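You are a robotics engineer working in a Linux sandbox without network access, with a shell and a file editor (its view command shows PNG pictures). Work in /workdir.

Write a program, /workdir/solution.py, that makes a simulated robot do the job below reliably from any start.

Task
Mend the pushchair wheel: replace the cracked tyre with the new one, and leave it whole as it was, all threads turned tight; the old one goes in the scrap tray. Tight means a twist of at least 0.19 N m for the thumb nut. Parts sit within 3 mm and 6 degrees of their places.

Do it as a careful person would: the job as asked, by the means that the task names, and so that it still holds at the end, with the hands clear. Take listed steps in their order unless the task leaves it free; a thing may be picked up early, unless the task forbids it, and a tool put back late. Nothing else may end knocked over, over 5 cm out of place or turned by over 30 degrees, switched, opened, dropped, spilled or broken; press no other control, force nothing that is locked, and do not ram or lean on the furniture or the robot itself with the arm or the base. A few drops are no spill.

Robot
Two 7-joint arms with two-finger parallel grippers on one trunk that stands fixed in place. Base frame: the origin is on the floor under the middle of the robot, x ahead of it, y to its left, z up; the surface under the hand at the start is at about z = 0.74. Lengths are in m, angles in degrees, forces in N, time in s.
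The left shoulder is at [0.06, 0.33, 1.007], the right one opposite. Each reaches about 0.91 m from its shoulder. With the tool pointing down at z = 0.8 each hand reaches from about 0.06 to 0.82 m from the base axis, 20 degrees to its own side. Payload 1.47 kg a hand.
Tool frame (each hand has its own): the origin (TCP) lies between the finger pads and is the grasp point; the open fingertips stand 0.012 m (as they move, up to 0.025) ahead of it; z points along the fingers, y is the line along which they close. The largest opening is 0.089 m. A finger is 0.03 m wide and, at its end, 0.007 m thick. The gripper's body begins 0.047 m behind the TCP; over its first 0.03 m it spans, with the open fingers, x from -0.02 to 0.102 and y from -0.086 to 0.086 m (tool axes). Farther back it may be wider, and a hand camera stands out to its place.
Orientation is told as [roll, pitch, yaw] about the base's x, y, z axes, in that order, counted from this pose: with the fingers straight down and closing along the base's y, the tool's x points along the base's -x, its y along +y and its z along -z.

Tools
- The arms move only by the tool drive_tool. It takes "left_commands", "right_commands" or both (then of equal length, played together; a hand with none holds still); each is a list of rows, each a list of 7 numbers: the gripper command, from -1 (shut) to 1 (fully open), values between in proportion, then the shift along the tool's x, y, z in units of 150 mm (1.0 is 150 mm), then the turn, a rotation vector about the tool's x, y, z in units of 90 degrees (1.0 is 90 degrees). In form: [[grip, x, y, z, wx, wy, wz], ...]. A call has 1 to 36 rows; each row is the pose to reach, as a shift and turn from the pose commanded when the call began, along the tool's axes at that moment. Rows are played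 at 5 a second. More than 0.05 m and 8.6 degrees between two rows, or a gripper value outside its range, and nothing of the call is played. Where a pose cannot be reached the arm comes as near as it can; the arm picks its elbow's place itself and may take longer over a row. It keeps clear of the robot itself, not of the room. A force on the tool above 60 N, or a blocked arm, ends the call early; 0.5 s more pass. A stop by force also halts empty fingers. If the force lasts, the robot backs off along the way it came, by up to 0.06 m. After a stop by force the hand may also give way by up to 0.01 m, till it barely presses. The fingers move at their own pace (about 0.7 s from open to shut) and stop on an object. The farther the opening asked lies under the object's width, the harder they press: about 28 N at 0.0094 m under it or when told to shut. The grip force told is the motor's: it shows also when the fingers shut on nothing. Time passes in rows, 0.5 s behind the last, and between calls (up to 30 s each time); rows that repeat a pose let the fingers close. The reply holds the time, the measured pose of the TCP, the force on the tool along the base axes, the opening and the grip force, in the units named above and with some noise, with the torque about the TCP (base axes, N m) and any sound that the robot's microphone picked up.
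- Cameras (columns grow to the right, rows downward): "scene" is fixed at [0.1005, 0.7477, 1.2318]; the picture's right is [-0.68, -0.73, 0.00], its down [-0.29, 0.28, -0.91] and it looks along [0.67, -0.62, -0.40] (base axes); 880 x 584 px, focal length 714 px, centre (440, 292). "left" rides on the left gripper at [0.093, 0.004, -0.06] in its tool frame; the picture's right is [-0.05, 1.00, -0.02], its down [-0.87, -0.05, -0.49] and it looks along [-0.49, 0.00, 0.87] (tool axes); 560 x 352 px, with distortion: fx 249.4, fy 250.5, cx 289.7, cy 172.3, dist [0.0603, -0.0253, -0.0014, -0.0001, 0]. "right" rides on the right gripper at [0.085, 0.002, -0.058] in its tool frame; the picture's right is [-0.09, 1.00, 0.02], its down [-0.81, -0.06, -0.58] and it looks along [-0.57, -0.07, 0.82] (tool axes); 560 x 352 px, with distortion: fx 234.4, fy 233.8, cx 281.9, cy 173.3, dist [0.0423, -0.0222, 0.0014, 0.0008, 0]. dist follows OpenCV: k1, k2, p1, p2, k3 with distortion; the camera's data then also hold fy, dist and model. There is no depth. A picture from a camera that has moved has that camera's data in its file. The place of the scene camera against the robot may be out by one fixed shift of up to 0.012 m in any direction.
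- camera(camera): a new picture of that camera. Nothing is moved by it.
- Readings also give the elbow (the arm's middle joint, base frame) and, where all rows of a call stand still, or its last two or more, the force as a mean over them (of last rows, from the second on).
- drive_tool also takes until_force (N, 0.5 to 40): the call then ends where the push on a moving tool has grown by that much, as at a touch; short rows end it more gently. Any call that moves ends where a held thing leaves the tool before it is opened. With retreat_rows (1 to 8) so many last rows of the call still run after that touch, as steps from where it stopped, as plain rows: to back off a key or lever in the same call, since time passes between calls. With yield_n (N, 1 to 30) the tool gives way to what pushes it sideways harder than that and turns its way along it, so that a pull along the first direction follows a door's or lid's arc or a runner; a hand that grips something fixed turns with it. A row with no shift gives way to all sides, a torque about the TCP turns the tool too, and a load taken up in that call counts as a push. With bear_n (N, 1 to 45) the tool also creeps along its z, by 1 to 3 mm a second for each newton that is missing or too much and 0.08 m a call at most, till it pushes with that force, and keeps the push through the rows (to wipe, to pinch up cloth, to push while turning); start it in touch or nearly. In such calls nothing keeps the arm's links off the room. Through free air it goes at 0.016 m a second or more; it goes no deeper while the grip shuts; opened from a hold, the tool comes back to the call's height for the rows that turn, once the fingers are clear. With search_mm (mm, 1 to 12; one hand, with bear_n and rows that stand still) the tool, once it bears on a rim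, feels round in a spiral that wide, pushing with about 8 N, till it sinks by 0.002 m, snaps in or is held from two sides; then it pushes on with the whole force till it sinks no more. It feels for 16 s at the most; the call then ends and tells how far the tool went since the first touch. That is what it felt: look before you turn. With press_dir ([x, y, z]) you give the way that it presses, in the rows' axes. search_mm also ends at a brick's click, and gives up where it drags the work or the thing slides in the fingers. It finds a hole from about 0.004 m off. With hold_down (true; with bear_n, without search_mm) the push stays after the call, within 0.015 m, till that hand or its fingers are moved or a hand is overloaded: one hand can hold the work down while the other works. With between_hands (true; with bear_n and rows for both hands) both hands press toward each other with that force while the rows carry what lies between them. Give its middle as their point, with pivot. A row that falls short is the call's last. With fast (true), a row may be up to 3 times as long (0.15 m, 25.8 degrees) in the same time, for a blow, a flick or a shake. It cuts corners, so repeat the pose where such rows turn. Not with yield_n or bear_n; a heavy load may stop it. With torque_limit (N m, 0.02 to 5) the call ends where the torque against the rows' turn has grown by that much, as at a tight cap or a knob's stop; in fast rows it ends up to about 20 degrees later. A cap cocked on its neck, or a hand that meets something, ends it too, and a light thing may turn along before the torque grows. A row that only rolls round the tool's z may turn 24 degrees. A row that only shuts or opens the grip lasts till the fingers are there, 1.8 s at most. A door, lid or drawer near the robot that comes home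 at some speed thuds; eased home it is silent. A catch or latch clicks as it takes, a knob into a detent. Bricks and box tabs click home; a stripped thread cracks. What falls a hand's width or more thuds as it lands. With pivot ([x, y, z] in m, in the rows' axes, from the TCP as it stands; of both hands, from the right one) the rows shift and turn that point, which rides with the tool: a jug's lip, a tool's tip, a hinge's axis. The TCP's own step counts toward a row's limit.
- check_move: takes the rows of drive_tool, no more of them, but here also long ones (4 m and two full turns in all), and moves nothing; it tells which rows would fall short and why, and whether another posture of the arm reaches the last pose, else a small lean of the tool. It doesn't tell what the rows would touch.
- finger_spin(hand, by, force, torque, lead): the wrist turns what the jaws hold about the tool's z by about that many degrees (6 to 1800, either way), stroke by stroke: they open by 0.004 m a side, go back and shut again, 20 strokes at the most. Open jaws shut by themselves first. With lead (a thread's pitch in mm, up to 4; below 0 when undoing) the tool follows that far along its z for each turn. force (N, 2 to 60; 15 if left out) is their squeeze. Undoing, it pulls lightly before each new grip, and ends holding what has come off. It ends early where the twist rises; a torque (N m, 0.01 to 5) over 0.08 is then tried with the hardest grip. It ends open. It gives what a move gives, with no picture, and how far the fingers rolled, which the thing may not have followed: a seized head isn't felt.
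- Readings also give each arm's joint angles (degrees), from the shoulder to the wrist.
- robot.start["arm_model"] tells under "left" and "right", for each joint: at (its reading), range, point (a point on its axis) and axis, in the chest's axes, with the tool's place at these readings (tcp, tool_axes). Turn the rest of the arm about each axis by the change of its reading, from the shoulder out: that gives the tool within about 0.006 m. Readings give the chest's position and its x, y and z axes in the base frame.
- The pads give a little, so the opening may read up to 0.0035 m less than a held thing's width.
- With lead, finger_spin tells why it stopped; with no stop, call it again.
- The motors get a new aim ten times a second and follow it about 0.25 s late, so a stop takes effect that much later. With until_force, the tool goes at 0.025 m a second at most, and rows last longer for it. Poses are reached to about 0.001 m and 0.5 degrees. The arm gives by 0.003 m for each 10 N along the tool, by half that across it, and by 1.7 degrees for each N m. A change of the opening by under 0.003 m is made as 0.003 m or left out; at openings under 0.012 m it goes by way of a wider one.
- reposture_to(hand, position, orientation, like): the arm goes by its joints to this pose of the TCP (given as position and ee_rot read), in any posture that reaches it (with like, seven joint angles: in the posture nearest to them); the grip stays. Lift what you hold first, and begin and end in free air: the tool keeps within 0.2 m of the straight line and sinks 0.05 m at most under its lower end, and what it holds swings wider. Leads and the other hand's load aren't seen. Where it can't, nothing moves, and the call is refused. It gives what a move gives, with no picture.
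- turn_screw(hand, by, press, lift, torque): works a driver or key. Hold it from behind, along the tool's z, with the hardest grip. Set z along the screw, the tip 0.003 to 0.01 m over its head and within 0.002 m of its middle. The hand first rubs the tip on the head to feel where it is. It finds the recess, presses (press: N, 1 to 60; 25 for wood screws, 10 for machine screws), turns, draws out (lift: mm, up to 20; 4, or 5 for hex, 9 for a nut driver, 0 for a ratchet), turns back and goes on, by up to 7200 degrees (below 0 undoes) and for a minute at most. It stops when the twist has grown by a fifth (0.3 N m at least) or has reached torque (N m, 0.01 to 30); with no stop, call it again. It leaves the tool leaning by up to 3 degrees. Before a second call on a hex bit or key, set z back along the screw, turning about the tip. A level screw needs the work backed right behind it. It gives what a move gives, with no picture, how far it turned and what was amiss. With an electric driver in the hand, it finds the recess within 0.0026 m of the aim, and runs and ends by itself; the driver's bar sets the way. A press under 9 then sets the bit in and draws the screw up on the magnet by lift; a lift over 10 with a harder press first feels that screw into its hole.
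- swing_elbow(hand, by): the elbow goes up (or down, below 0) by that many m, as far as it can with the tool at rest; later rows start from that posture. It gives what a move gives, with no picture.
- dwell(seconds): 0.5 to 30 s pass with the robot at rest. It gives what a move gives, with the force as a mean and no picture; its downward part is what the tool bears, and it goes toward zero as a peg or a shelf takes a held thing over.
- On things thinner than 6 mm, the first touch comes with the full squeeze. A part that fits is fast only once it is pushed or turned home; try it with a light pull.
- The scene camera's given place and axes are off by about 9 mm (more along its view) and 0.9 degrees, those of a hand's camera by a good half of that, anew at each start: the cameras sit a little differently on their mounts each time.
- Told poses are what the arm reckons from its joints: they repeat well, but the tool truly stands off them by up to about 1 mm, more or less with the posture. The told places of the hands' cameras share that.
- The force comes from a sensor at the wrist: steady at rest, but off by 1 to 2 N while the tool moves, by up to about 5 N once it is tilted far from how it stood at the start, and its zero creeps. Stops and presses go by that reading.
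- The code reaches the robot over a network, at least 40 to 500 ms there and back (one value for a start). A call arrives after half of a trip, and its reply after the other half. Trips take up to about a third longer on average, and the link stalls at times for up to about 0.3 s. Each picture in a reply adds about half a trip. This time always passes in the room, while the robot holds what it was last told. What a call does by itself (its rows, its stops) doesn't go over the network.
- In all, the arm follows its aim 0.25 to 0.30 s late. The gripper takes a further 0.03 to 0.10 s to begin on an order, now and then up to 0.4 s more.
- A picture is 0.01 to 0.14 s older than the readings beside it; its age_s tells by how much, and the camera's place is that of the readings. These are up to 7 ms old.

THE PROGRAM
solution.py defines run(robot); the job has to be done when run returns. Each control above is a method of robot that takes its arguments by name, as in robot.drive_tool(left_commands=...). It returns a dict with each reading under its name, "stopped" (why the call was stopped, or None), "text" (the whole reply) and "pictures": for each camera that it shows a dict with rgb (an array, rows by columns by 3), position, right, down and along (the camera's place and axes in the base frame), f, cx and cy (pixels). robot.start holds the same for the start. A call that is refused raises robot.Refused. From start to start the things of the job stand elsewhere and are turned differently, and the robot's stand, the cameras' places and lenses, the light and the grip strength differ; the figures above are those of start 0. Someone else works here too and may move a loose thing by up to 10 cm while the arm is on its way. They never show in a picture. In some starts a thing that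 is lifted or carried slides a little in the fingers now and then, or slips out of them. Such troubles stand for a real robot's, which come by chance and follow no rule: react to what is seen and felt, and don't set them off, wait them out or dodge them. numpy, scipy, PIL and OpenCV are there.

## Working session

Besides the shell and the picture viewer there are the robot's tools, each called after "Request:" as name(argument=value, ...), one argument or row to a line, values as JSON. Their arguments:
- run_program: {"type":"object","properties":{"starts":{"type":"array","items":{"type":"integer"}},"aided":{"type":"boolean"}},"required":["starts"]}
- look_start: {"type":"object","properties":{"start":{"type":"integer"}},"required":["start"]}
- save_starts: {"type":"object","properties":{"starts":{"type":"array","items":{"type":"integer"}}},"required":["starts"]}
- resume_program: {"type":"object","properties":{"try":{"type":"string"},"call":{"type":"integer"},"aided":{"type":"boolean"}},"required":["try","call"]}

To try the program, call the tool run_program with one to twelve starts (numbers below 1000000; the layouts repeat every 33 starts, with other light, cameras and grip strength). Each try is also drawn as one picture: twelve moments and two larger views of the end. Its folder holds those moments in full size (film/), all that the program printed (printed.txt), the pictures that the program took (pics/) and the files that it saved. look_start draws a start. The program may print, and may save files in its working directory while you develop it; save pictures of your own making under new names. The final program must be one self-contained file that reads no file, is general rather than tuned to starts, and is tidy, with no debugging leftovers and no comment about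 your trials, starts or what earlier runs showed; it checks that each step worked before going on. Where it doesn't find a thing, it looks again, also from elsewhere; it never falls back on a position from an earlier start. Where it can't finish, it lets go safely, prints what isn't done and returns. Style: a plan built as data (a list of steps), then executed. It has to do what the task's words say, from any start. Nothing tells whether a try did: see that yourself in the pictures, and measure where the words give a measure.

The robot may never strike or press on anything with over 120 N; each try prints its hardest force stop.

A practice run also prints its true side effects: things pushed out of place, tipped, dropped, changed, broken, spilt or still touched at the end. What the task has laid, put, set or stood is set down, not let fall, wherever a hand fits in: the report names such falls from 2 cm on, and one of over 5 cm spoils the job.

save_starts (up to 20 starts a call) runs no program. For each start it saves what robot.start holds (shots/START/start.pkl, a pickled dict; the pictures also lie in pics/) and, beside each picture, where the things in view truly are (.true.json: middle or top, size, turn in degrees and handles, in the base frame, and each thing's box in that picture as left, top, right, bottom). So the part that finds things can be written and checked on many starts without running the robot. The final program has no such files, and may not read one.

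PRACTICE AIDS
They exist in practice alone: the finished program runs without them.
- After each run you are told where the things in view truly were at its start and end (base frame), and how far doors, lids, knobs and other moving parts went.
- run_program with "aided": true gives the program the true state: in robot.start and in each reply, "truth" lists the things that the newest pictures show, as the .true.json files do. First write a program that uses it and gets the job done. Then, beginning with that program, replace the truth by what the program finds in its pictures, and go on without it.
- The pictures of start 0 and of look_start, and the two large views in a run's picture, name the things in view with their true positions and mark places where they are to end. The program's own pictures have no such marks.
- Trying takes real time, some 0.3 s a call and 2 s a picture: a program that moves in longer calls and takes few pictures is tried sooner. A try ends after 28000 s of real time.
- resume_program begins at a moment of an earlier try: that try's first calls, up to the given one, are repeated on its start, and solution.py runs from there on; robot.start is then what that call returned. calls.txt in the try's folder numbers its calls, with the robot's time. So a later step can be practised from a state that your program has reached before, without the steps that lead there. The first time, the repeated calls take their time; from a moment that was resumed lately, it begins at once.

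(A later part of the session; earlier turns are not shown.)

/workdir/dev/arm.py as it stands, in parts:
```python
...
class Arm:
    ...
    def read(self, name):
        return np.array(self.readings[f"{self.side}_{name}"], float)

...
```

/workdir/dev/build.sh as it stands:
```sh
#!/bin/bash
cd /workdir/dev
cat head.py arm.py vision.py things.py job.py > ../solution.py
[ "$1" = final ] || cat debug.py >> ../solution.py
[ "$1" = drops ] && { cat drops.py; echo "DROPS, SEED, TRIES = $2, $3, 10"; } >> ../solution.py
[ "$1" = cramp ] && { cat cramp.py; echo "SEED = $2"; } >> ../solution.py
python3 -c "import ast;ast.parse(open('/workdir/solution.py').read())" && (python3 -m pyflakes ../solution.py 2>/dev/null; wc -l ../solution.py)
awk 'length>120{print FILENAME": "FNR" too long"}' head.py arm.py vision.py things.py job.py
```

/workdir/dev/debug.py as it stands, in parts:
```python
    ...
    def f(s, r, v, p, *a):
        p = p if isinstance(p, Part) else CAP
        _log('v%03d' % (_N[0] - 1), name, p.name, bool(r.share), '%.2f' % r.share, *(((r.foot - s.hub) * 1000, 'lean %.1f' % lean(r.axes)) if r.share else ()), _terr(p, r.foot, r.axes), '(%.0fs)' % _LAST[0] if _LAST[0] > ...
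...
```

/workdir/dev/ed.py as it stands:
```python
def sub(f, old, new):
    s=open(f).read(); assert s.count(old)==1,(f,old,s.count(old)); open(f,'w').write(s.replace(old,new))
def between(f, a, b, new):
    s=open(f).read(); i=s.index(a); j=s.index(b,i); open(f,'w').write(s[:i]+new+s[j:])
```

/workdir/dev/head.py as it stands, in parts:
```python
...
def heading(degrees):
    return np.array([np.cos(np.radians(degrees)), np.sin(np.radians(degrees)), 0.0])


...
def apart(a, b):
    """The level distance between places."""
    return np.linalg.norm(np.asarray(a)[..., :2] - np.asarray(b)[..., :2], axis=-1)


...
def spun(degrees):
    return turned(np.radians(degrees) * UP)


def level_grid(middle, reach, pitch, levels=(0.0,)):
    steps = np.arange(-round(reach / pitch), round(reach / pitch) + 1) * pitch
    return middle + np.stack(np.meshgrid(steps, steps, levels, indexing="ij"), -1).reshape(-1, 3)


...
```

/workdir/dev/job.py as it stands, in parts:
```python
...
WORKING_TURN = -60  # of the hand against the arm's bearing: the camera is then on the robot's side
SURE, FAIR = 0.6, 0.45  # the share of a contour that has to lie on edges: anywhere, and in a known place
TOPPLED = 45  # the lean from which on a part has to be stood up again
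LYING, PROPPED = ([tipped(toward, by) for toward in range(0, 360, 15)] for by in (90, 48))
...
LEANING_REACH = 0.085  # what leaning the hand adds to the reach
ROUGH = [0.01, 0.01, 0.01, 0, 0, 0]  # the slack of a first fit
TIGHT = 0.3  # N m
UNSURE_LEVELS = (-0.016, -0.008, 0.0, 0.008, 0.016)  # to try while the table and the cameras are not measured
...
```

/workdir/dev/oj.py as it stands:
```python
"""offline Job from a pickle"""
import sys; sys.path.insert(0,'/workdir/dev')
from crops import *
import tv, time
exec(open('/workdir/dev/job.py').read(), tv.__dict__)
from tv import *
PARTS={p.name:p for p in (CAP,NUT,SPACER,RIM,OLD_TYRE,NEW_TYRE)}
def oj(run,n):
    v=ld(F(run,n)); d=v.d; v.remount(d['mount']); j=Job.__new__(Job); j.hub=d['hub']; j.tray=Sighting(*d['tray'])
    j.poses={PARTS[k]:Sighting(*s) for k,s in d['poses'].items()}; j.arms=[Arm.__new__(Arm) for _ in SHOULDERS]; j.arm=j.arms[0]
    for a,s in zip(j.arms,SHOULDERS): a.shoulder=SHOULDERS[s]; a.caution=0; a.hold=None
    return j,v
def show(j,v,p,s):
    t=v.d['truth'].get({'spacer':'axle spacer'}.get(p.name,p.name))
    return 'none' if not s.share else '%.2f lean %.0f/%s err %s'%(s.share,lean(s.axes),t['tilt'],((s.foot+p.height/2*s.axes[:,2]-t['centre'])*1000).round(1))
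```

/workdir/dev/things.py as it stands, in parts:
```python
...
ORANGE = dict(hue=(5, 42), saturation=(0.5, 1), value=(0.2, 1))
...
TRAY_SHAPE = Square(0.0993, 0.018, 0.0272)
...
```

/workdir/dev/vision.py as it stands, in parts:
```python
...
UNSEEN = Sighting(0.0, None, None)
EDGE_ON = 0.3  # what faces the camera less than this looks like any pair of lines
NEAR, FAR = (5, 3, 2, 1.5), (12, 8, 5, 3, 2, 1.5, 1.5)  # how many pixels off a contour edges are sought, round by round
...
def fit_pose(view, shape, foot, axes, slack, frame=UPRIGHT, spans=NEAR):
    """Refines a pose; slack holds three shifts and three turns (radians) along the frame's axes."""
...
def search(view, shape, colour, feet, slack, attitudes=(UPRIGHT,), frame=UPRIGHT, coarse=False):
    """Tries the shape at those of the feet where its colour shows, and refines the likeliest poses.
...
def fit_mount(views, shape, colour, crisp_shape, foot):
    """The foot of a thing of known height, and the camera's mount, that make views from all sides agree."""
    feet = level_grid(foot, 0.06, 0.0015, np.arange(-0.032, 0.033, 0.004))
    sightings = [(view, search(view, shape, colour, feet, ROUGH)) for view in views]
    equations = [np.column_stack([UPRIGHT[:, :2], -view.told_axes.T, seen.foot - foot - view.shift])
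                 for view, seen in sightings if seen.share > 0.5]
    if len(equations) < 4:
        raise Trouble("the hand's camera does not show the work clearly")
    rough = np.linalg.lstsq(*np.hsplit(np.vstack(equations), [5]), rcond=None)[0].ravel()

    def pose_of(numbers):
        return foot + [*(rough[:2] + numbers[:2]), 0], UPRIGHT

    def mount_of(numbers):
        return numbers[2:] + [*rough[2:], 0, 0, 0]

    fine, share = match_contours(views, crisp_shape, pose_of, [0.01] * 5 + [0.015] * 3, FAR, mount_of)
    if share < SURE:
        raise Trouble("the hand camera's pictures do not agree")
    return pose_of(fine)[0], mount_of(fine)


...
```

Request:
run_program(
  starts=[150,151,152,153,154,155,156,157,159,160,161,162],
)

```text
start 150: the program ran to its end; ended at 1039 s after 399 calls; force stops 0; side effects: none; picture: runs/047_start150/film.png
truly, at the start (base frame, m): inner rim middle [0.618, 0.084, 0.789], turned -89.0 degrees; new tyre middle [0.57, 0.314, 0.755], turned 42.0 degrees; outer rim middle [0.618, 0.084, 0.816], turned -89.0 degrees; hub cap middle [0.618, 0.084, 0.853], turned -89.0 degrees; cracked tyre middle [0.618, 0.084, 0.799], turned -89.0 degrees; scrap top [0.635, -0.138, 0.744], turned -89.0 degrees
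truly, at the end (base frame, m): inner rim middle [0.619, 0.085, 0.789], turned -89.0 degrees; new tyre middle [0.619, 0.086, 0.799], turned 71.0 degrees; outer rim middle [0.618, 0.085, 0.816], turned -89.0 degrees; hub cap middle [0.618, 0.084, 0.853], turned -26.0 degrees; cracked tyre middle [0.637, -0.139, 0.759], turned -133.0 degrees; scrap top [0.635, -0.138, 0.744], turned -89.0 degrees
Trying to pull the hub cap off: the hub cap has slipped out of the fingers
Trying to pull the hub cap off: the hub cap is no longer where it was
Trying to pull the hub cap off: the hub cap does not stand on the table
Trying to pull the hub cap off: the hub cap is no longer where it was
Trying to unscrew the thumb nut: the left arm did not arrive: stopped in row 7 (left hand): the held thing left the tool; the commanded pose is now the measured one
The wheel is mended, and the cracked tyre lies in the scrap tray.

start 151: the program ran to its end; ended at 991 s after 314 calls; force stops 0; side effects: none; picture: runs/047_start151/film.png
truly, at the start (base frame, m): inner rim middle [0.658, 0.159, 0.785], turned -77.0 degrees; new tyre middle [0.631, 0.311, 0.751], turned -100.0 degrees; outer rim middle [0.658, 0.159, 0.812], turned -77.0 degrees; hub cap middle [0.658, 0.159, 0.849], turned -77.0 degrees; cracked tyre middle [0.658, 0.159, 0.795], turned -77.0 degrees; scrap top [0.681, -0.082, 0.74], turned -64.0 degrees; scrap tray middle [0.681, -0.082, 0.75], turned -64.0 degrees
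truly, at the end (base frame, m): inner rim middle [0.659, 0.159, 0.785], turned -77.0 degrees; new tyre middle [0.659, 0.159, 0.795], turned -115.0 degrees; outer rim middle [0.659, 0.159, 0.812], turned -77.0 degrees; hub cap middle [0.659, 0.159, 0.849], turned -82.0 degrees; cracked tyre middle [0.682, -0.083, 0.755], turned -105.0 degrees; scrap top [0.681, -0.082, 0.74], turned -64.0 degrees
The wheel is mended, and the cracked tyre lies in the scrap tray.

start 152: the program ran to its end; ended at 942 s after 318 calls; force stops 0; side effects: none; picture: runs/047_start152/film.png
truly, at the start (base frame, m): new tyre middle [0.702, 0.378, 0.756], turned -63.0 degrees; outer rim middle [0.695, 0.116, 0.817], turned -94.0 degrees; hub cap middle [0.695, 0.116, 0.854], turned -94.0 degrees; cracked tyre middle [0.695, 0.116, 0.8], turned -94.0 degrees; scrap top [0.661, -0.085, 0.745], turned -90.0 degrees
truly, at the end (base frame, m): new tyre middle [0.695, 0.116, 0.8], turned -96.0 degrees; outer rim middle [0.695, 0.116, 0.817], turned -93.0 degrees; hub cap middle [0.695, 0.116, 0.854], turned -94.0 degrees; cracked tyre middle [0.663, -0.086, 0.76], turned -129.0 degrees; scrap top [0.661, -0.085, 0.745], turned -90.0 degrees
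Trying to fit the outer rim, turned as it was: the left arm did not arrive: stopped in row 12 (left hand): the held thing left the tool; the commanded pose is now the measured one
The wheel is mended, and the cracked tyre lies in the scrap tray.

start 153: the program ran to its end; ended at 881 s after 301 calls; force stops 0; side effects: none; picture: runs/047_start153/film.png
truly, at the start (base frame, m): new tyre middle [0.503, -0.362, 0.752], turned 87.0 degrees; outer rim middle [0.609, -0.168, 0.813], turned -90.0 degrees; hub cap middle [0.609, -0.168, 0.85], turned -90.0 degrees; cracked tyre middle [0.609, -0.168, 0.796], turned -90.0 degrees; scrap top [0.558, 0.098, 0.741], turned -90.0 degrees; scrap tray middle [0.558, 0.098, 0.751], turned -90.0 degrees
truly, at the end (base frame, m): new tyre middle [0.61, -0.168, 0.796], turned 139.0 degrees; outer rim middle [0.609, -0.167, 0.813], turned -91.0 degrees; hub cap middle [0.609, -0.168, 0.85], turned -89.0 degrees; cracked tyre middle [0.557, 0.099, 0.756], turned -86.0 degrees; scrap top [0.558, 0.098, 0.741], turned -90.0 degrees
The wheel is mended, and the cracked tyre lies in the scrap tray.

start 154: the program ran to its end; ended at 854 s after 298 calls; force stops 0; side effects: none; picture: runs/047_start154/film.png
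truly, at the start (base frame, m): new tyre middle [0.523, 0.265, 0.764], turned -76.0 degrees; outer rim middle [0.651, 0.073, 0.825], turned -85.0 degrees; hub cap middle [0.651, 0.073, 0.862], turned -85.0 degrees; cracked tyre middle [0.651, 0.073, 0.808], turned -85.0 degrees; scrap top [0.613, -0.151, 0.753], turned -129.0 degrees
truly, at the end (base frame, m): new tyre middle [0.651, 0.073, 0.808], turned -41.0 degrees; outer rim middle [0.651, 0.073, 0.825], turned -85.0 degrees; hub cap middle [0.651, 0.073, 0.862], turned -84.0 degrees; cracked tyre middle [0.613, -0.15, 0.768], turned -92.0 degrees; scrap top [0.613, -0.151, 0.753], turned -129.0 degrees
The wheel is mended, and the cracked tyre lies in the scrap tray.

start 155: the program ran to its end; ended at 877 s after 305 calls; force stops 0; side effects: none; picture: runs/047_start155/film.png
truly, at the start (base frame, m): new tyre middle [0.417, 0.393, 0.763], turned 149.0 degrees; outer rim middle [0.61, 0.267, 0.824], turned -82.0 degrees; hub cap middle [0.61, 0.267, 0.861], turned -82.0 degrees; cracked tyre middle [0.61, 0.267, 0.807], turned -82.0 degrees; scrap top [0.736, 0.001, 0.752], turned -52.0 degrees
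truly, at the end (base frame, m): new tyre middle [0.611, 0.267, 0.807], turned 154.0 degrees; outer rim middle [0.611, 0.267, 0.824], turned -82.0 degrees; hub cap middle [0.61, 0.267, 0.861], turned -82.0 degrees; cracked tyre middle [0.736, -0.001, 0.767], turned -125.0 degrees; scrap top [0.736, 0.001, 0.752], turned -52.0 degrees
The wheel is mended, and the cracked tyre lies in the scrap tray.

start 156: the program ran to its end; ended at 995 s after 300 calls; force stops 0; side effects: none; picture: runs/047_start156/film.png
truly, at the start (base frame, m): inner rim middle [0.68, 0.298, 0.797], turned -79.0 degrees; new tyre middle [0.588, 0.522, 0.763], turned -142.0 degrees; outer rim middle [0.68, 0.298, 0.824], turned -79.0 degrees; hub cap middle [0.68, 0.298, 0.861], turned -79.0 degrees; cracked tyre middle [0.68, 0.298, 0.807], turned -79.0 degrees; scrap top [0.667, 0.066, 0.752], turned -111.0 degrees
truly, at the end (base frame, m): inner rim middle [0.68, 0.297, 0.797], turned -82.0 degrees; new tyre middle [0.68, 0.297, 0.807], turned -167.0 degrees; outer rim middle [0.68, 0.298, 0.824], turned -80.0 degrees; hub cap middle [0.68, 0.298, 0.861], turned -79.0 degrees; cracked tyre middle [0.67, 0.065, 0.767], turned -91.0 degrees; scrap top [0.667, 0.066, 0.752], turned -111.0 degrees
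The wheel is mended, and the cracked tyre lies in the scrap tray.

start 157: the program ran to its end; ended at 955 s after 348 calls; force stops 0; side effects: none; picture: runs/047_start157/film.png
truly, at the start (base frame, m): inner rim middle [0.663, 0.064, 0.784], turned -98.0 degrees; new tyre middle [0.711, 0.214, 0.75], turned 176.0 degrees; outer rim middle [0.663, 0.064, 0.811], turned -98.0 degrees; hub cap middle [0.663, 0.064, 0.848], turned -98.0 degrees; cracked tyre middle [0.663, 0.064, 0.794], turned -98.0 degrees; scrap top [0.622, -0.213, 0.739], turned -120.0 degrees
truly, at the end (base frame, m): inner rim middle [0.663, 0.064, 0.784], turned -98.0 degrees; new tyre middle [0.663, 0.065, 0.794], turned 162.0 degrees; outer rim middle [0.662, 0.064, 0.811], turned -100.0 degrees; hub cap middle [0.663, 0.064, 0.848], turned -98.0 degrees; cracked tyre middle [0.622, -0.213, 0.754], turned -86.0 degrees; scrap top [0.622, -0.213, 0.739], turned -120.0 degrees
The wheel is mended, and the cracked tyre lies in the scrap tray.

start 159: the program ran to its end; ended at 900 s after 310 calls; force stops 0; side effects: none; picture: runs/047_start159/film.png
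truly, at the start (base frame, m): new tyre middle [0.657, -0.451, 0.746], turned 45.0 degrees; outer rim middle [0.682, -0.165, 0.807], turned -85.0 degrees; hub cap middle [0.682, -0.165, 0.844], turned -85.0 degrees; cracked tyre middle [0.682, -0.165, 0.79], turned -85.0 degrees; scrap top [0.717, 0.047, 0.735], turned -58.0 degrees
truly, at the end (base frame, m): new tyre middle [0.682, -0.167, 0.79], turned 70.0 degrees; outer rim middle [0.682, -0.166, 0.807], turned -87.0 degrees; hub cap middle [0.682, -0.165, 0.844], turned -87.0 degrees; cracked tyre middle [0.716, 0.046, 0.75], turned -119.0 degrees; scrap top [0.717, 0.047, 0.735], turned -58.0 degrees
The wheel is mended, and the cracked tyre lies in the scrap tray.

start 160: the program ran to its end; ended at 887 s after 309 calls; force stops 0; side effects: none; picture: runs/047_start160/film.png
truly, at the start (base frame, m): new tyre middle [0.455, 0.457, 0.765], turned -34.0 degrees; outer rim middle [0.637, 0.284, 0.826], turned -77.0 degrees; hub cap middle [0.637, 0.284, 0.862], turned -77.0 degrees; cracked tyre middle [0.637, 0.284, 0.809], turned -77.0 degrees; scrap top [0.654, 0.004, 0.754], turned -79.0 degrees
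truly, at the end (base frame, m): new tyre middle [0.636, 0.284, 0.808], turned -16.0 degrees; outer rim middle [0.637, 0.284, 0.825], turned -77.0 degrees; hub cap middle [0.637, 0.284, 0.862], turned -79.0 degrees; cracked tyre middle [0.657, 0.001, 0.769], turned -133.0 degrees; scrap top [0.655, 0.004, 0.754], turned -79.0 degrees
The wheel is mended, and the cracked tyre lies in the scrap tray.

start 161: the program ran to its end; ended at 991 s after 338 calls; force stops 0; side effects: none; picture: runs/047_start161/film.png
truly, at the start (base frame, m): new tyre middle [0.624, -0.414, 0.754], turned -41.0 degrees; outer rim middle [0.616, -0.144, 0.815], turned -87.0 degrees; hub cap middle [0.616, -0.144, 0.852], turned -87.0 degrees; cracked tyre middle [0.616, -0.144, 0.798], turned -87.0 degrees; scrap top [0.578, 0.06, 0.743], turned -107.0 degrees
truly, at the end (base frame, m): new tyre middle [0.616, -0.144, 0.798], turned -16.0 degrees; outer rim middle [0.616, -0.144, 0.815], turned -89.0 degrees; hub cap middle [0.616, -0.144, 0.852], turned -86.0 degrees; cracked tyre middle [0.579, 0.06, 0.758], turned -98.0 degrees; scrap top [0.578, 0.06, 0.743], turned -107.0 degrees
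The wheel is mended, and the cracked tyre lies in the scrap tray.

start 162: the program ran to its end; ended at 1026 s after 386 calls; force stops 0; side effects: none; picture: runs/047_start162/film.png
truly, at the start (base frame, m): new tyre middle [0.642, -0.486, 0.763], turned -96.0 degrees; outer rim middle [0.679, -0.168, 0.824], turned -96.0 degrees; hub cap middle [0.679, -0.168, 0.861], turned -96.0 degrees; cracked tyre middle [0.679, -0.168, 0.807], turned -96.0 degrees; scrap top [0.663, 0.004, 0.752], turned -65.0 degrees
truly, at the end (base frame, m): new tyre middle [0.679, -0.169, 0.807], turned -67.0 degrees; outer rim middle [0.679, -0.169, 0.824], turned -97.0 degrees; hub cap middle [0.679, -0.168, 0.861], turned -96.0 degrees; cracked tyre middle [0.663, 0.003, 0.767], turned -82.0 degrees; scrap top [0.663, 0.004, 0.752], turned -65.0 degrees
Trying to put the cracked tyre in the scrap tray: the scrap tray is no longer where it was
Trying to fit the outer rim, turned as it was: the right arm did not arrive: stopped in row 12 (right hand): the held thing left the tool; the commanded pose is now the measured one
Trying to fit the outer rim, turned as it was: the right arm did not arrive: stopped in row 12 (right hand): the held thing left the tool; the commanded pose is now the measured one
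Trying to fit the outer rim, turned as it was: the fingers did not get hold of the outer rim
The wheel is mended, and the cracked tyre lies in the scrap tray.
```

```bash
cd /workdir/dev && grep -c "leant\|hardest press\|blocked" ../runs/047_*/log.txt | sed 's/.*start//; s/.log.txt//' | tr '\n' ' '; echo; ./ctx 047_start162 "tray is no longer" 8 6 150; echo; ./ctx 047_start162 "did not get hold" 9 7 150; echo; ./ctx 047_start150 "cap has slipped" 0 44 130 | grep -v "False 0.00\|reposture\|feel"; echo; grep -c "spot_" ../runs/047_start161/log.txt; grep "spot_.* False" ../runs/047_start161/log.txt | cut -c1-60 | head -8
```

```text
150:0 151:0 152:0 153:0 154:0 155:0 156:0 157:0 159:0 160:0 161:0 162:0 
[ 471] drive_tool ['until_force'] [] p [-55.6 -55.2 125.6] yaw -45 F [ 0. 0.2 -1.2] gap 20.8
[ 473] v039 hold cracked tyre True 0.40/0.73 [ 1.5 59.1 43.4] lean [-3.7 1. ] gap 20.8 
[ 476] v040 tray True 0.97 [-13.9 171.1 0. ] False
[ 476] roomiest cracked tyre [-42.4 122.7 51.2] [ -3.7 -1. -57.4]
[ 480] v041 hold cracked tyre True 0.73/0.73 [ 1. 59.1 43.2] lean [-3.9 0.9] gap 20.8 
[ 480] v042 tray True 0.97 [-13.9 171.1 0. ] False
[ 486] feel False rel [-0.5 -0.6 -0.5] h 90.7 F [ 0.1 0. -0.6] gap 20.8
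[ 487] v043 tray True 0.74 [ -9. 155.6 0. ] False
[ 487] TROUBLE the scrap tray is no longer where it was ['scrap', 'set_down', 'watch_tray']
[ 493] reposture_to [] [] p [-198.5 28. 353.2] yaw -31 F [-0.1 0. -1.1] gap 20.8
[ 493] == put the cracked tyre in the scrap tray
[ 496] v044 tray True 1.00 [-17.5 171.8 0. ] False
[ 496] roomiest cracked tyre [-46.1 123.7 51.1] [ -3.9 -0.9 -57.5]

[ 651] v074 spot_again outer rim False 0.00 
[ 658] v075 spot_standing outer rim False 0.00 
[ 658] v075 spot_leaning outer rim True 0.71 [ -0.7 -0.5 119.1] lean 22.4 
[ 663] v076 spot_again outer rim True 0.81 [ -0.5 -0.4 119.6] lean 22.4 
[ 663] spokes 3.1 None lip 0.32
[ 663] roomiest outer rim [ 4.9 11.6 159.3] [ 13.9 -5.2 -180.9]
[ 673] feel False rel [-0.3 0.1 -0.3] h 217.0 F [-0.2 -0.2 0.1] gap 42.8
[ 674] v077 spot_again outer rim True 0.93 [ -0.2 -0.5 119.2] lean 22.2 
[ 678] v077 between outer rim 0.93
[ 679] TROUBLE the fingers did not get hold of the outer rim ['align_rim', 'mount', 'take', 'pick_with', 'pick']
[ 685] reposture_to [] [] p [-198.8 27.7 352.8] yaw -165 F [ 0. 0. -0.1] gap 40.0
[ 685] == fit the outer rim, turned as it was
[ 688] v078 spot_standing outer rim True 0.95 [-0.3 -0. 60.5] lean 0.5 
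[ 691] v079 spot_again outer rim True 0.90 [-1.1 -0.1 60.9] lean 0.8 
[ 691] spokes 10.8 None lip 0.26

[ 86] TROUBLE the hub cap has slipped out of the fingers ['set_aside', 'park', 'set_down', 'lower', 'require_grip']
[ 94] == pull the hub cap off
[ 105] v015 spot_standing hub cap True 0.60 [ -65.7 -144.4 4. ] lean 0.0 
[ 105] v015 tell_ends hub cap True 0.60 [ -65.7 -144.4 4. ] lean 0.0 
[ 144] v022 spot_standing hub cap True 0.89 [-347. 4.5 0. ] lean 0.0 
[ 144] v022 tell_ends hub cap True 0.89 [-347. 4.5 36. ] lean 180.0 
[ 146] v023 spot_again hub cap True 0.73 [-343.6 3.7 35.8] lean 179.3 
[ 146] roomiest hub cap [-345.4 9.2 30.4] [ 0. -22. -60.8]
[ 151] ELBOW left [ -1.4 44.5 127.2] [ 50.2 -36.7 -18.6 158.8 13.3 51. 97.8] [28. 11.5 92.5]
[ 157] TROUBLE the hub cap is no longer where it was ['set_aside', 'take', 'pick_with', 'pick', 'reach_for', 'look_closely']

33
```

```bash
cd /workdir/dev && cat > ty.py <<'E'
from oj import *
import multiprocessing as mp
cv2.setNumThreads(1)
def go(f):
    run=f.split('/')[-2]; n=int(f.split('/')[-1][1:4])
    try: j,v=oj(run,n)
    except Exception: return None
    d=v.d
    if not d['hold']: return None
    v.tyre_in_hand=(d['place']+d['axes']@d['hold'][1], d['axes']@d['hold'][2])
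    again = fit_pose(v, TRAY_SHAPE, *j.tray[1:], [0.002, 0.002, 0.001, 0, 0, 0.02])
    seen = search(v, TRAY_SHAPE, ORANGE, level_grid(j.tray.foot,0.13,0.004), [0.01,0.01,0.001,0,0,0.1], [spun(a) for a in range(0,90,5)])
    off = fit_pose(v, TRAY_SHAPE, j.tray.foot+0.05*heading(n*37), j.tray.axes, [0.002, 0.002, 0.001, 0, 0, 0.02])
    return run,n,[(d['place'][2]-j.table)*1000, again.share, seen.share, apart(seen.foot,j.tray.foot)*1000 if seen.share else -1, off.share]
R=[r for r in mp.Pool(2).map(go,sorted(glob.glob('/workdir/runs/04[0157]*/v*_watch_tray.pkl'))) if r]
A=np.array([r[2] for r in R])
for sel in (A[:,0]>150,A[:,0]<150): print(sel.sum(), np.percentile(A[sel],[0,10,50,90,100],axis=0).T[1:])
for r in R:
    if r[2][2]>0.62 and r[2][3]>8: print(r[0],r[1],np.array(r[2]))
E
OMP_NUM_THREADS=1 timeout 560 python3 ty.py; grep -l "tray is no longer" ../runs/*/printed.txt ../runs/*/log.txt | sed 's/.*runs.//' | tr '\n' ' '
```

```text
48 [[0.67 0.84 0.97 1.   1.  ]
 [0.67 0.87 0.96 1.   1.  ]
 [0.05 0.46 1.27 4.13 9.61]
 [0.   0.04 0.2  0.46 0.6 ]]
48 [[ 0.    0.    0.    0.91  1.  ]
 [ 0.    0.    0.32  0.92  0.95]
 [-1.   -1.    0.93 26.03 45.54]
 [ 0.    0.    0.12  0.33  0.51]]
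040_start128 43 [185.     0.74   0.67   9.61   0.23]
040_start132 52 [184.7    0.95   0.72   8.65   0.18]
047_start162 43 [90.95  0.    0.74 16.22  0.  ]
022_start30/printed.txt 023_start53/printed.txt 047_start162/printed.txt 022_start30/log.txt 023_start53/log.txt 047_start162/log.txt 
```

Request:
run_program(
  starts=[163,165,166,167,170,171,172,173,174,176,177,178],
)

```text
start 163: the program ran to its end; ended at 895 s after 315 calls; force stops 0; side effects: none; picture: runs/048_start163/film.png
truly, at the start (base frame, m): new tyre middle [0.535, 0.273, 0.764], turned 131.0 degrees; outer rim middle [0.63, 0.131, 0.825], turned -90.0 degrees; hub cap middle [0.63, 0.131, 0.862], turned -90.0 degrees; cracked tyre middle [0.63, 0.131, 0.808], turned -90.0 degrees; scrap top [0.584, -0.053, 0.753], turned -101.0 degrees; scrap tray middle [0.584, -0.053, 0.763], turned -101.0 degrees
truly, at the end (base frame, m): new tyre middle [0.63, 0.132, 0.808], turned 171.0 degrees; outer rim middle [0.63, 0.131, 0.825], turned -89.0 degrees; hub cap middle [0.63, 0.131, 0.862], turned -91.0 degrees; cracked tyre middle [0.585, -0.054, 0.768], turned -147.0 degrees; scrap top [0.585, -0.053, 0.753], turned -101.0 degrees
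The wheel is mended, and the cracked tyre lies in the scrap tray.

start 165: the program ran to its end; ended at 928 s after 309 calls; force stops 0; side effects: none; picture: runs/048_start165/film.png
truly, at the start (base frame, m): new tyre middle [0.57, 0.428, 0.755], turned 1.0 degrees; outer rim middle [0.648, 0.264, 0.816], turned -79.0 degrees; hub cap middle [0.648, 0.264, 0.853], turned -79.0 degrees; cracked tyre middle [0.648, 0.264, 0.799], turned -79.0 degrees; scrap top [0.689, 0.015, 0.744], turned -80.0 degrees; scrap tray middle [0.689, 0.015, 0.754], turned -80.0 degrees
truly, at the end (base frame, m): new tyre middle [0.647, 0.266, 0.799], turned 34.0 degrees; outer rim middle [0.648, 0.265, 0.816], turned -78.0 degrees; hub cap middle [0.648, 0.264, 0.853], turned -79.0 degrees; cracked tyre middle [0.691, 0.013, 0.759], turned -130.0 degrees; scrap top [0.689, 0.015, 0.744], turned -80.0 degrees
The wheel is mended, and the cracked tyre lies in the scrap tray.

start 166: the program ran to its end; ended at 1043 s after 347 calls; force stops 0; side effects: none; picture: runs/048_start166/film.png
truly, at the start (base frame, m): new tyre middle [0.775, 0.555, 0.745], turned -38.0 degrees; outer rim middle [0.621, 0.285, 0.806], turned -81.0 degrees; hub cap middle [0.621, 0.285, 0.843], turned -81.0 degrees; cracked tyre middle [0.621, 0.285, 0.789], turned -81.0 degrees; scrap top [0.603, 0.082, 0.734], turned -72.0 degrees; scrap tray middle [0.603, 0.082, 0.744], turned -72.0 degrees
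truly, at the end (base frame, m): new tyre middle [0.621, 0.285, 0.789], turned -49.0 degrees; outer rim middle [0.621, 0.285, 0.806], turned -81.0 degrees; hub cap middle [0.621, 0.285, 0.843], turned -81.0 degrees; cracked tyre middle [0.603, 0.08, 0.749], turned -133.0 degrees; scrap top [0.603, 0.082, 0.734], turned -72.0 degrees
Trying to fit the spacer: the spacer is no longer where it was
Trying to fit the spacer: the spacer sat askew in the fingers
The wheel is mended, and the cracked tyre lies in the scrap tray.

start 167: the program ran to its end; ended at 921 s after 308 calls; force stops 0; side effects: none; picture: runs/048_start167/film.png
truly, at the start (base frame, m): new tyre middle [0.684, -0.318, 0.747], turned -88.0 degrees; outer rim middle [0.649, -0.092, 0.808], turned -84.0 degrees; hub cap middle [0.649, -0.092, 0.845], turned -84.0 degrees; cracked tyre middle [0.649, -0.092, 0.791], turned -84.0 degrees; scrap top [0.645, 0.092, 0.736], turned -113.0 degrees
truly, at the end (base frame, m): new tyre middle [0.648, -0.092, 0.791], turned -67.0 degrees; outer rim middle [0.649, -0.092, 0.808], turned -84.0 degrees; hub cap middle [0.649, -0.092, 0.845], turned -84.0 degrees; cracked tyre middle [0.648, 0.092, 0.751], turned -111.0 degrees; scrap top [0.645, 0.093, 0.736], turned -113.0 degrees
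The wheel is mended, and the cracked tyre lies in the scrap tray.

start 170: the program ran to its end; ended at 991 s after 350 calls; force stops 0; side effects: none; picture: runs/048_start170/film.png
truly, at the start (base frame, m): inner rim middle [0.635, -0.107, 0.797], turned -85.0 degrees; new tyre middle [0.572, -0.378, 0.763], turned -40.0 degrees; outer rim middle [0.635, -0.107, 0.824], turned -85.0 degrees; hub cap middle [0.635, -0.107, 0.861], turned -85.0 degrees; cracked tyre middle [0.635, -0.107, 0.807], turned -85.0 degrees; scrap top [0.532, 0.101, 0.752], turned -71.0 degrees; scrap tray middle [0.532, 0.101, 0.762], turned -71.0 degrees
truly, at the end (base frame, m): inner rim middle [0.635, -0.107, 0.797], turned -85.0 degrees; new tyre middle [0.634, -0.107, 0.807], turned 36.0 degrees; outer rim middle [0.635, -0.108, 0.824], turned -86.0 degrees; hub cap middle [0.635, -0.107, 0.861], turned -84.0 degrees; cracked tyre middle [0.535, 0.1, 0.767], turned -63.0 degrees; scrap top [0.532, 0.101, 0.752], turned -71.0 degrees
Trying to fit the hub cap and press it home: the hub cap is no longer where it was
Trying to fit the hub cap and press it home: the hub cap sat askew in the fingers
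The wheel is mended, and the cracked tyre lies in the scrap tray.

start 171: the program ran to its end; ended at 944 s after 306 calls; force stops 0; side effects: none; picture: runs/048_start171/film.png
truly, at the start (base frame, m): new tyre middle [0.686, 0.392, 0.751], turned 28.0 degrees; outer rim middle [0.71, 0.136, 0.812], turned -82.0 degrees; hub cap middle [0.71, 0.136, 0.849], turned -82.0 degrees; cracked tyre middle [0.71, 0.136, 0.795], turned -82.0 degrees; scrap top [0.655, -0.113, 0.74], turned -111.0 degrees
truly, at the end (base frame, m): new tyre middle [0.71, 0.136, 0.795], turned -6.0 degrees; outer rim middle [0.71, 0.136, 0.812], turned -82.0 degrees; hub cap middle [0.71, 0.136, 0.849], turned -82.0 degrees; cracked tyre middle [0.656, -0.117, 0.755], turned -143.0 degrees; scrap top [0.655, -0.113, 0.74], turned -111.0 degrees
Trying to unscrew the thumb nut: the thumb nut has slipped out of the fingers
The wheel is mended, and the cracked tyre lies in the scrap tray.

start 172: the program ran to its end; ended at 880 s after 307 calls; force stops 0; side effects: none; picture: runs/048_start172/film.png
truly, at the start (base frame, m): new tyre middle [0.612, 0.177, 0.752], turned 160.0 degrees; outer rim middle [0.61, 0.028, 0.813], turned -92.0 degrees; hub cap middle [0.61, 0.028, 0.85], turned -92.0 degrees; cracked tyre middle [0.61, 0.028, 0.796], turned -92.0 degrees; scrap top [0.529, -0.159, 0.741], turned -80.0 degrees; scrap tray middle [0.529, -0.159, 0.751], turned -80.0 degrees
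truly, at the end (base frame, m): new tyre middle [0.61, 0.029, 0.796], turned 146.0 degrees; outer rim middle [0.61, 0.029, 0.813], turned -93.0 degrees; hub cap middle [0.61, 0.028, 0.85], turned -91.0 degrees; cracked tyre middle [0.531, -0.161, 0.756], turned -119.0 degrees; scrap top [0.529, -0.159, 0.741], turned -80.0 degrees
The wheel is mended, and the cracked tyre lies in the scrap tray.

start 173: the program ran to its end; ended at 861 s after 301 calls; force stops 0; side effects: none; picture: runs/048_start173/film.png
truly, at the start (base frame, m): new tyre middle [0.522, -0.279, 0.758], turned 1.0 degrees; outer rim middle [0.652, -0.102, 0.819], turned -91.0 degrees; hub cap middle [0.652, -0.102, 0.856], turned -91.0 degrees; cracked tyre middle [0.652, -0.102, 0.802], turned -91.0 degrees; scrap top [0.588, 0.209, 0.747], turned -107.0 degrees
truly, at the end (base frame, m): new tyre middle [0.651, -0.102, 0.802], turned 67.0 degrees; outer rim middle [0.651, -0.102, 0.819], turned -93.0 degrees; hub cap middle [0.652, -0.102, 0.856], turned -91.0 degrees; cracked tyre middle [0.589, 0.208, 0.762], turned -106.0 degrees; scrap top [0.588, 0.209, 0.747], turned -107.0 degrees
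The wheel is mended, and the cracked tyre lies in the scrap tray.

start 174: the program ran to its end; ended at 1010 s after 317 calls; force stops 0; side effects: none; picture: runs/048_start174/film.png
truly, at the start (base frame, m): new tyre middle [0.597, 0.356, 0.752], turned -148.0 degrees; outer rim middle [0.622, 0.228, 0.813], turned -85.0 degrees; hub cap middle [0.622, 0.228, 0.85], turned -85.0 degrees; cracked tyre middle [0.622, 0.228, 0.796], turned -85.0 degrees; scrap top [0.688, -0.066, 0.741], turned -98.0 degrees
truly, at the end (base frame, m): new tyre middle [0.622, 0.228, 0.796], turned -140.0 degrees; outer rim middle [0.622, 0.227, 0.813], turned -83.0 degrees; hub cap middle [0.622, 0.228, 0.85], turned -87.0 degrees; cracked tyre middle [0.689, -0.067, 0.756], turned -158.0 degrees; scrap top [0.688, -0.066, 0.741], turned -98.0 degrees
The wheel is mended, and the cracked tyre lies in the scrap tray.

start 176: the program ran to its end; ended at 948 s after 305 calls; force stops 0; side effects: none; picture: runs/048_start176/film.png
truly, at the start (base frame, m): inner rim middle [0.643, 0.123, 0.79], turned -85.0 degrees; new tyre middle [0.658, -0.128, 0.756], turned 109.0 degrees; outer rim middle [0.643, 0.123, 0.817], turned -85.0 degrees; hub cap middle [0.643, 0.123, 0.854], turned -85.0 degrees; cracked tyre middle [0.643, 0.123, 0.8], turned -85.0 degrees; scrap top [0.637, 0.331, 0.745], turned -57.0 degrees; scrap tray middle [0.637, 0.331, 0.755], turned -57.0 degrees
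truly, at the end (base frame, m): new tyre middle [0.643, 0.123, 0.8], turned 155.0 degrees; outer rim middle [0.643, 0.124, 0.817], turned -85.0 degrees; hub cap middle [0.643, 0.123, 0.854], turned -85.0 degrees; cracked tyre middle [0.639, 0.332, 0.76], turned -106.0 degrees; scrap top [0.637, 0.331, 0.745], turned -57.0 degrees
The wheel is mended, and the cracked tyre lies in the scrap tray.

start 177: the program ran to its end; ended at 912 s after 316 calls; force stops 0; side effects: none; picture: runs/048_start177/film.png
truly, at the start (base frame, m): new tyre middle [0.62, -0.285, 0.752], turned -26.0 degrees; outer rim middle [0.649, -0.078, 0.813], turned -96.0 degrees; hub cap middle [0.649, -0.078, 0.85], turned -96.0 degrees; cracked tyre middle [0.649, -0.078, 0.796], turned -96.0 degrees; scrap top [0.677, 0.082, 0.741], turned -97.0 degrees
truly, at the end (base frame, m): new tyre middle [0.648, -0.079, 0.796], turned -8.0 degrees; outer rim middle [0.649, -0.078, 0.813], turned -97.0 degrees; hub cap middle [0.649, -0.078, 0.85], turned -96.0 degrees; cracked tyre middle [0.679, 0.082, 0.756], turned -106.0 degrees; scrap top [0.677, 0.082, 0.741], turned -97.0 degrees
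Trying to fit the thumb nut and turn it tight: the thumb nut is no longer where it was
The wheel is mended, and the cracked tyre lies in the scrap tray.

start 178: the program ran to its end; ended at 1051 s after 354 calls; force stops 0; side effects: none; picture: runs/048_start178/film.png
truly, at the start (base frame, m): new tyre middle [0.498, 0.349, 0.762], turned 165.0 degrees; outer rim middle [0.662, 0.171, 0.823], turned -83.0 degrees; hub cap middle [0.662, 0.171, 0.86], turned -83.0 degrees; cracked tyre middle [0.662, 0.171, 0.806], turned -83.0 degrees; scrap top [0.734, -0.084, 0.751], turned -100.0 degrees
truly, at the end (base frame, m): new tyre middle [0.661, 0.17, 0.806], turned -160.0 degrees; outer rim middle [0.662, 0.17, 0.823], turned -83.0 degrees; hub cap middle [0.662, 0.171, 0.86], turned -84.0 degrees; cracked tyre middle [0.737, -0.08, 0.766], turned 49.0 degrees; scrap top [0.735, -0.084, 0.751], turned -100.0 degrees
The wheel is mended, and the cracked tyre lies in the scrap tray.
```

```bash
cd /workdir/dev; cat > mg.py <<'E'
import re,glob,sys,numpy as np,collections
D=collections.defaultdict(list); tw=collections.Counter(); bad=0
for f in sorted(sum((glob.glob(f'/workdir/runs/{r}_*/log.txt') for r in sys.argv[1:]),[])):
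    s=re.search(r'start(\d+)',f)[1]; t=open(f).read(); bad+=len(re.findall('leant|hardest press|blocked|crack[^e]',t))
    for m in re.finditer(r'spot_standing ([a-z ]+) True (\S+) \[\s*(\S+)\s+(\S+)\s+(\S+?)\s*\]',t): D[m[1]+(' axle' if float(m[5])>20 else ' table')].append((float(m[2]),s))
    for m in re.finditer(r'spot_standing ([a-z ]+) False',t): D[m[1]+' MISS'].append((0,s))
    for m in re.finditer(r'hold ([a-z ]+) \w+ \S+/(\S+)',t): D[m[1]+' hold'].append((float(m[2]),s))
    for m in re.finditer(r'tray True (\S+)',t): D['tray'].append((float(m[1]),s))
    last=re.findall(r'finger_spin \[\] (\[.*?\]) p',t)[-1]; tw[re.sub(r'\d+ (degrees|strokes?)','N',last)[:230]]+=1
for k in sorted(D):
    v=sorted(D[k])
    if 'MISS' in k: print(k,dict(collections.Counter(s for _,s in v)))
    else: print(k,len(v),'median',np.median([a for a,_ in v]).round(2),' '.join('%.2f@%s'%x for x in v[:5]))
print('contacts',bad)
for k,n in tw.most_common(6): print(n,k)
E
python3 mg.py 045 047 048
```

```text
cracked tyre axle 72 median 0.8 0.68@174 0.68@178 0.69@165 0.70@161 0.72@147
cracked tyre hold 124 median 0.8 0.64@178 0.65@169 0.67@169 0.67@178 0.69@160
cracked tyre table 87 median 0.97 0.64@169 0.72@178 0.76@145 0.76@169 0.81@157
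hub cap MISS {'146': 1, '150': 9, '170': 1}
hub cap axle 144 median 0.93 0.70@169 0.76@149 0.77@151 0.77@160 0.78@165
hub cap hold 225 median 0.85 0.63@154 0.64@148 0.64@154 0.65@150 0.65@150
hub cap table 116 median 0.95 0.60@150 0.79@170 0.80@170 0.81@150 0.81@170
new tyre axle 36 median 0.74 0.68@172 0.69@158 0.71@154 0.71@163 0.71@165
new tyre hold 108 median 0.75 0.65@151 0.65@169 0.66@151 0.67@157 0.67@157
new tyre table 72 median 0.82 0.68@166 0.69@158 0.70@150 0.70@170 0.70@178
outer rim MISS {'162': 3}
outer rim axle 114 median 0.89 0.68@155 0.68@158 0.68@159 0.69@162 0.69@166
outer rim hold 216 median 0.84 0.61@171 0.63@171 0.65@149 0.66@168 0.67@152
outer rim table 114 median 0.97 0.72@156 0.73@149 0.73@150 0.74@148 0.74@158
spacer MISS {'166': 1}
spacer axle 108 median 0.83 0.57@163 0.57@171 0.59@154 0.59@175 0.60@154
spacer hold 220 median 0.96 0.85@171 0.86@166 0.86@168 0.87@153 0.88@166
spacer table 115 median 0.96 0.64@163 0.78@150 0.81@169 0.84@150 0.84@151
thumb nut MISS {'177': 1}
thumb nut axle 108 median 0.92 0.69@150 0.80@154 0.80@171 0.81@160 0.81@163
thumb nut hold 213 median 0.98 0.89@154 0.89@154 0.89@167 0.90@166 0.90@171
thumb nut table 111 median 0.95 0.65@154 0.69@154 0.77@150 0.79@157 0.81@169
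tray 261 median 0.96 0.72@164 0.72@177 0.72@177 0.74@162 0.76@144
contacts 0
18 ['fingers rolled: 1.0', 'strokes: 2', 'stopped: the twist at the wrist rose to the torque asked for']
15 ['fingers rolled: 0.0', 'strokes: 2', 'stopped: the twist at the wrist rose to the torque asked for']
2 ['fingers rolled: 10.0', 'strokes: 2', 'stopped: the twist at the wrist rose to the torque asked for']
1 ['fingers rolled: 7.0', 'strokes: 2', 'stopped: the twist at the wrist rose to the torque asked for']
```

```bash
cd /workdir/dev && python3 - <<'E'
from ed import *
a='SURE, FAIR = 0.6, 0.45  # the share of a contour that has to lie on edges: anywhere, and in a known place\n'
b='ROUGH = [0.01, 0.01, 0.01, 0, 0, 0]  # the slack of a first fit\n'
sub('job.py',a,''); sub('job.py',b,'')
sub('vision.py','EDGE_ON = 0.3 ',a+b+'EDGE_ON = 0.3 ')
sub('vision.py','''    """The foot of a thing of known height, and the camera's mount, that make views from all sides agree."""
''','''    """The foot of a thing at a known level, and the camera's mount, that make views from all sides agree.

    How the single views disagree gives the camera's shift roughly; the crisp shape then refines all at once.
    """
''')
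E
./build.sh final; python3 - <<'E'
import ast,re,collections
s=open('/workdir/solution.py').read(); t=ast.parse(s)
names=collections.Counter(re.findall(r'[A-Za-z_]\w*',s))
defs=[n.name for n in ast.walk(t) if isinstance(n,(ast.FunctionDef,ast.ClassDef))]+[n.id for n in ast.walk(t) if isinstance(n,ast.Name) and isinstance(n.ctx,ast.Store)]+[n.attr for n in ast.walk(t) if isinstance(n,ast.Attribute) and isinstance(n.ctx,ast.Store)]
print('unused:',sorted({d for d in defs if names[d]<2}))
print('leftovers:',re.findall(r'truth|open\(|pickle|DEBUG|_log|trial|imwrite|\n\n\n\n| +\n',s))
E
grep -n -A26 "^def fit_mount" ../solution.py; grep -n -A17 "def send" ../solution.py; grep -n -A22 "def confirmed" ../solution.py
```

```text
1609 ../solution.py
unused: []
leftovers: []
539:def fit_mount(views, shape, colour, crisp_shape, foot):
540-    """The foot of a thing at a known level, and the camera's mount, that make views from all sides agree.
541-
542-    How the single views disagree gives the camera's shift roughly; the crisp shape then refines all at once.
543-    """
544-    feet = level_grid(foot, 0.06, 0.0015, np.arange(-0.032, 0.033, 0.004))
545-    sightings = [(view, search(view, shape, colour, feet, ROUGH)) for view in views]
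546-    equations = [np.column_stack([UPRIGHT[:, :2], -view.told_axes.T, seen.foot - foot - view.shift])
547-                 for view, seen in sightings if seen.share > 0.5]
548-    if len(equations) < 4:
549-        raise Trouble("the hand's camera does not show the work clearly")
550-    rough = np.linalg.lstsq(*np.hsplit(np.vstack(equations), [5]), rcond=None)[0].ravel()
551-
552-    def pose_of(numbers):
553-        return foot + [*(rough[:2] + numbers[:2]), 0], UPRIGHT
554-
555-    def mount_of(numbers):
556-        return numbers[2:] + [*rough[2:], 0, 0, 0]
557-
558-    fine, share = match_contours(views, crisp_shape, pose_of, [0.01] * 5 + [0.015] * 3, FAR, mount_of)
559-    if share < SURE:
560-        raise Trouble("the hand camera's pictures do not agree")
561-    return pose_of(fine)[0], mount_of(fine)
562-
563-
564-def spoke_angle(views, foot):
565-    """The bearing of the outer rim's six spokes, from the edges that run out from its middle."""
761:    def send(self, arm, posture):
762-        self.arm = arm
763-        if arm.place[2] < self.travel_level - 0.02:
764-            self.rise()
765-        arm.assume(posture)
766-
767-    def call_up(self, arm):
768-        self.send(self.partner(arm), ASIDE)
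769-        self.send(arm, READY)
770-
771-    def work_with(self, arm):
772-        if arm is not self.arm:
773-            self.call_up(arm)
774-
775-    # ------------------------------------------------------------ looking
776-
777-    def look(self):
778-        arm = self.arm
894:    def confirmed(self, part, seen):
895-        """Whether a part is where it was expected, or else shows in its new place from another side as well.
896-
897-        Amid clutter, whose print is full of round shapes, a small part has to show more clearly.
898-        """
899-        if self.poses[part].share and np.linalg.norm(seen.foot - self.poses[part].foot) < 0.015:
900-            return True
901-        least = SURE
902-        if not part.large and (apart(self.map.clutter, seen.foot) < TableMap.PITCH).any():
903-            least += 0.13
904-            if seen.share < least:
905-                return False
906-        first = self.arm.yaw - self.arm.azimuth(self.arm.aim)
907-        for turn in (turn for turn in (-20, -110, -200, -290) if abs(turn - first) > 35):
908-            self.hover(seen.foot - 0.06 * heading(self.arm.azimuth(seen.foot) + turn), 0.225, turn)
909-            view = self.look()
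910-            again = self.spot_again(view, part, seen)
911-            if again.share > least and abs(view.facing(seen.foot, seen.axes)) > EDGE_ON:
912-                return apart(again.foot, seen.foot) < 0.002 + part.radius / 10
913-        return False
914-
915-    def locate(self, part):
916-        fallen_ways = [self.spot_leaning] if part.large else [self.spot_lying, self.spot_propped, self.spot_on_rim]
```

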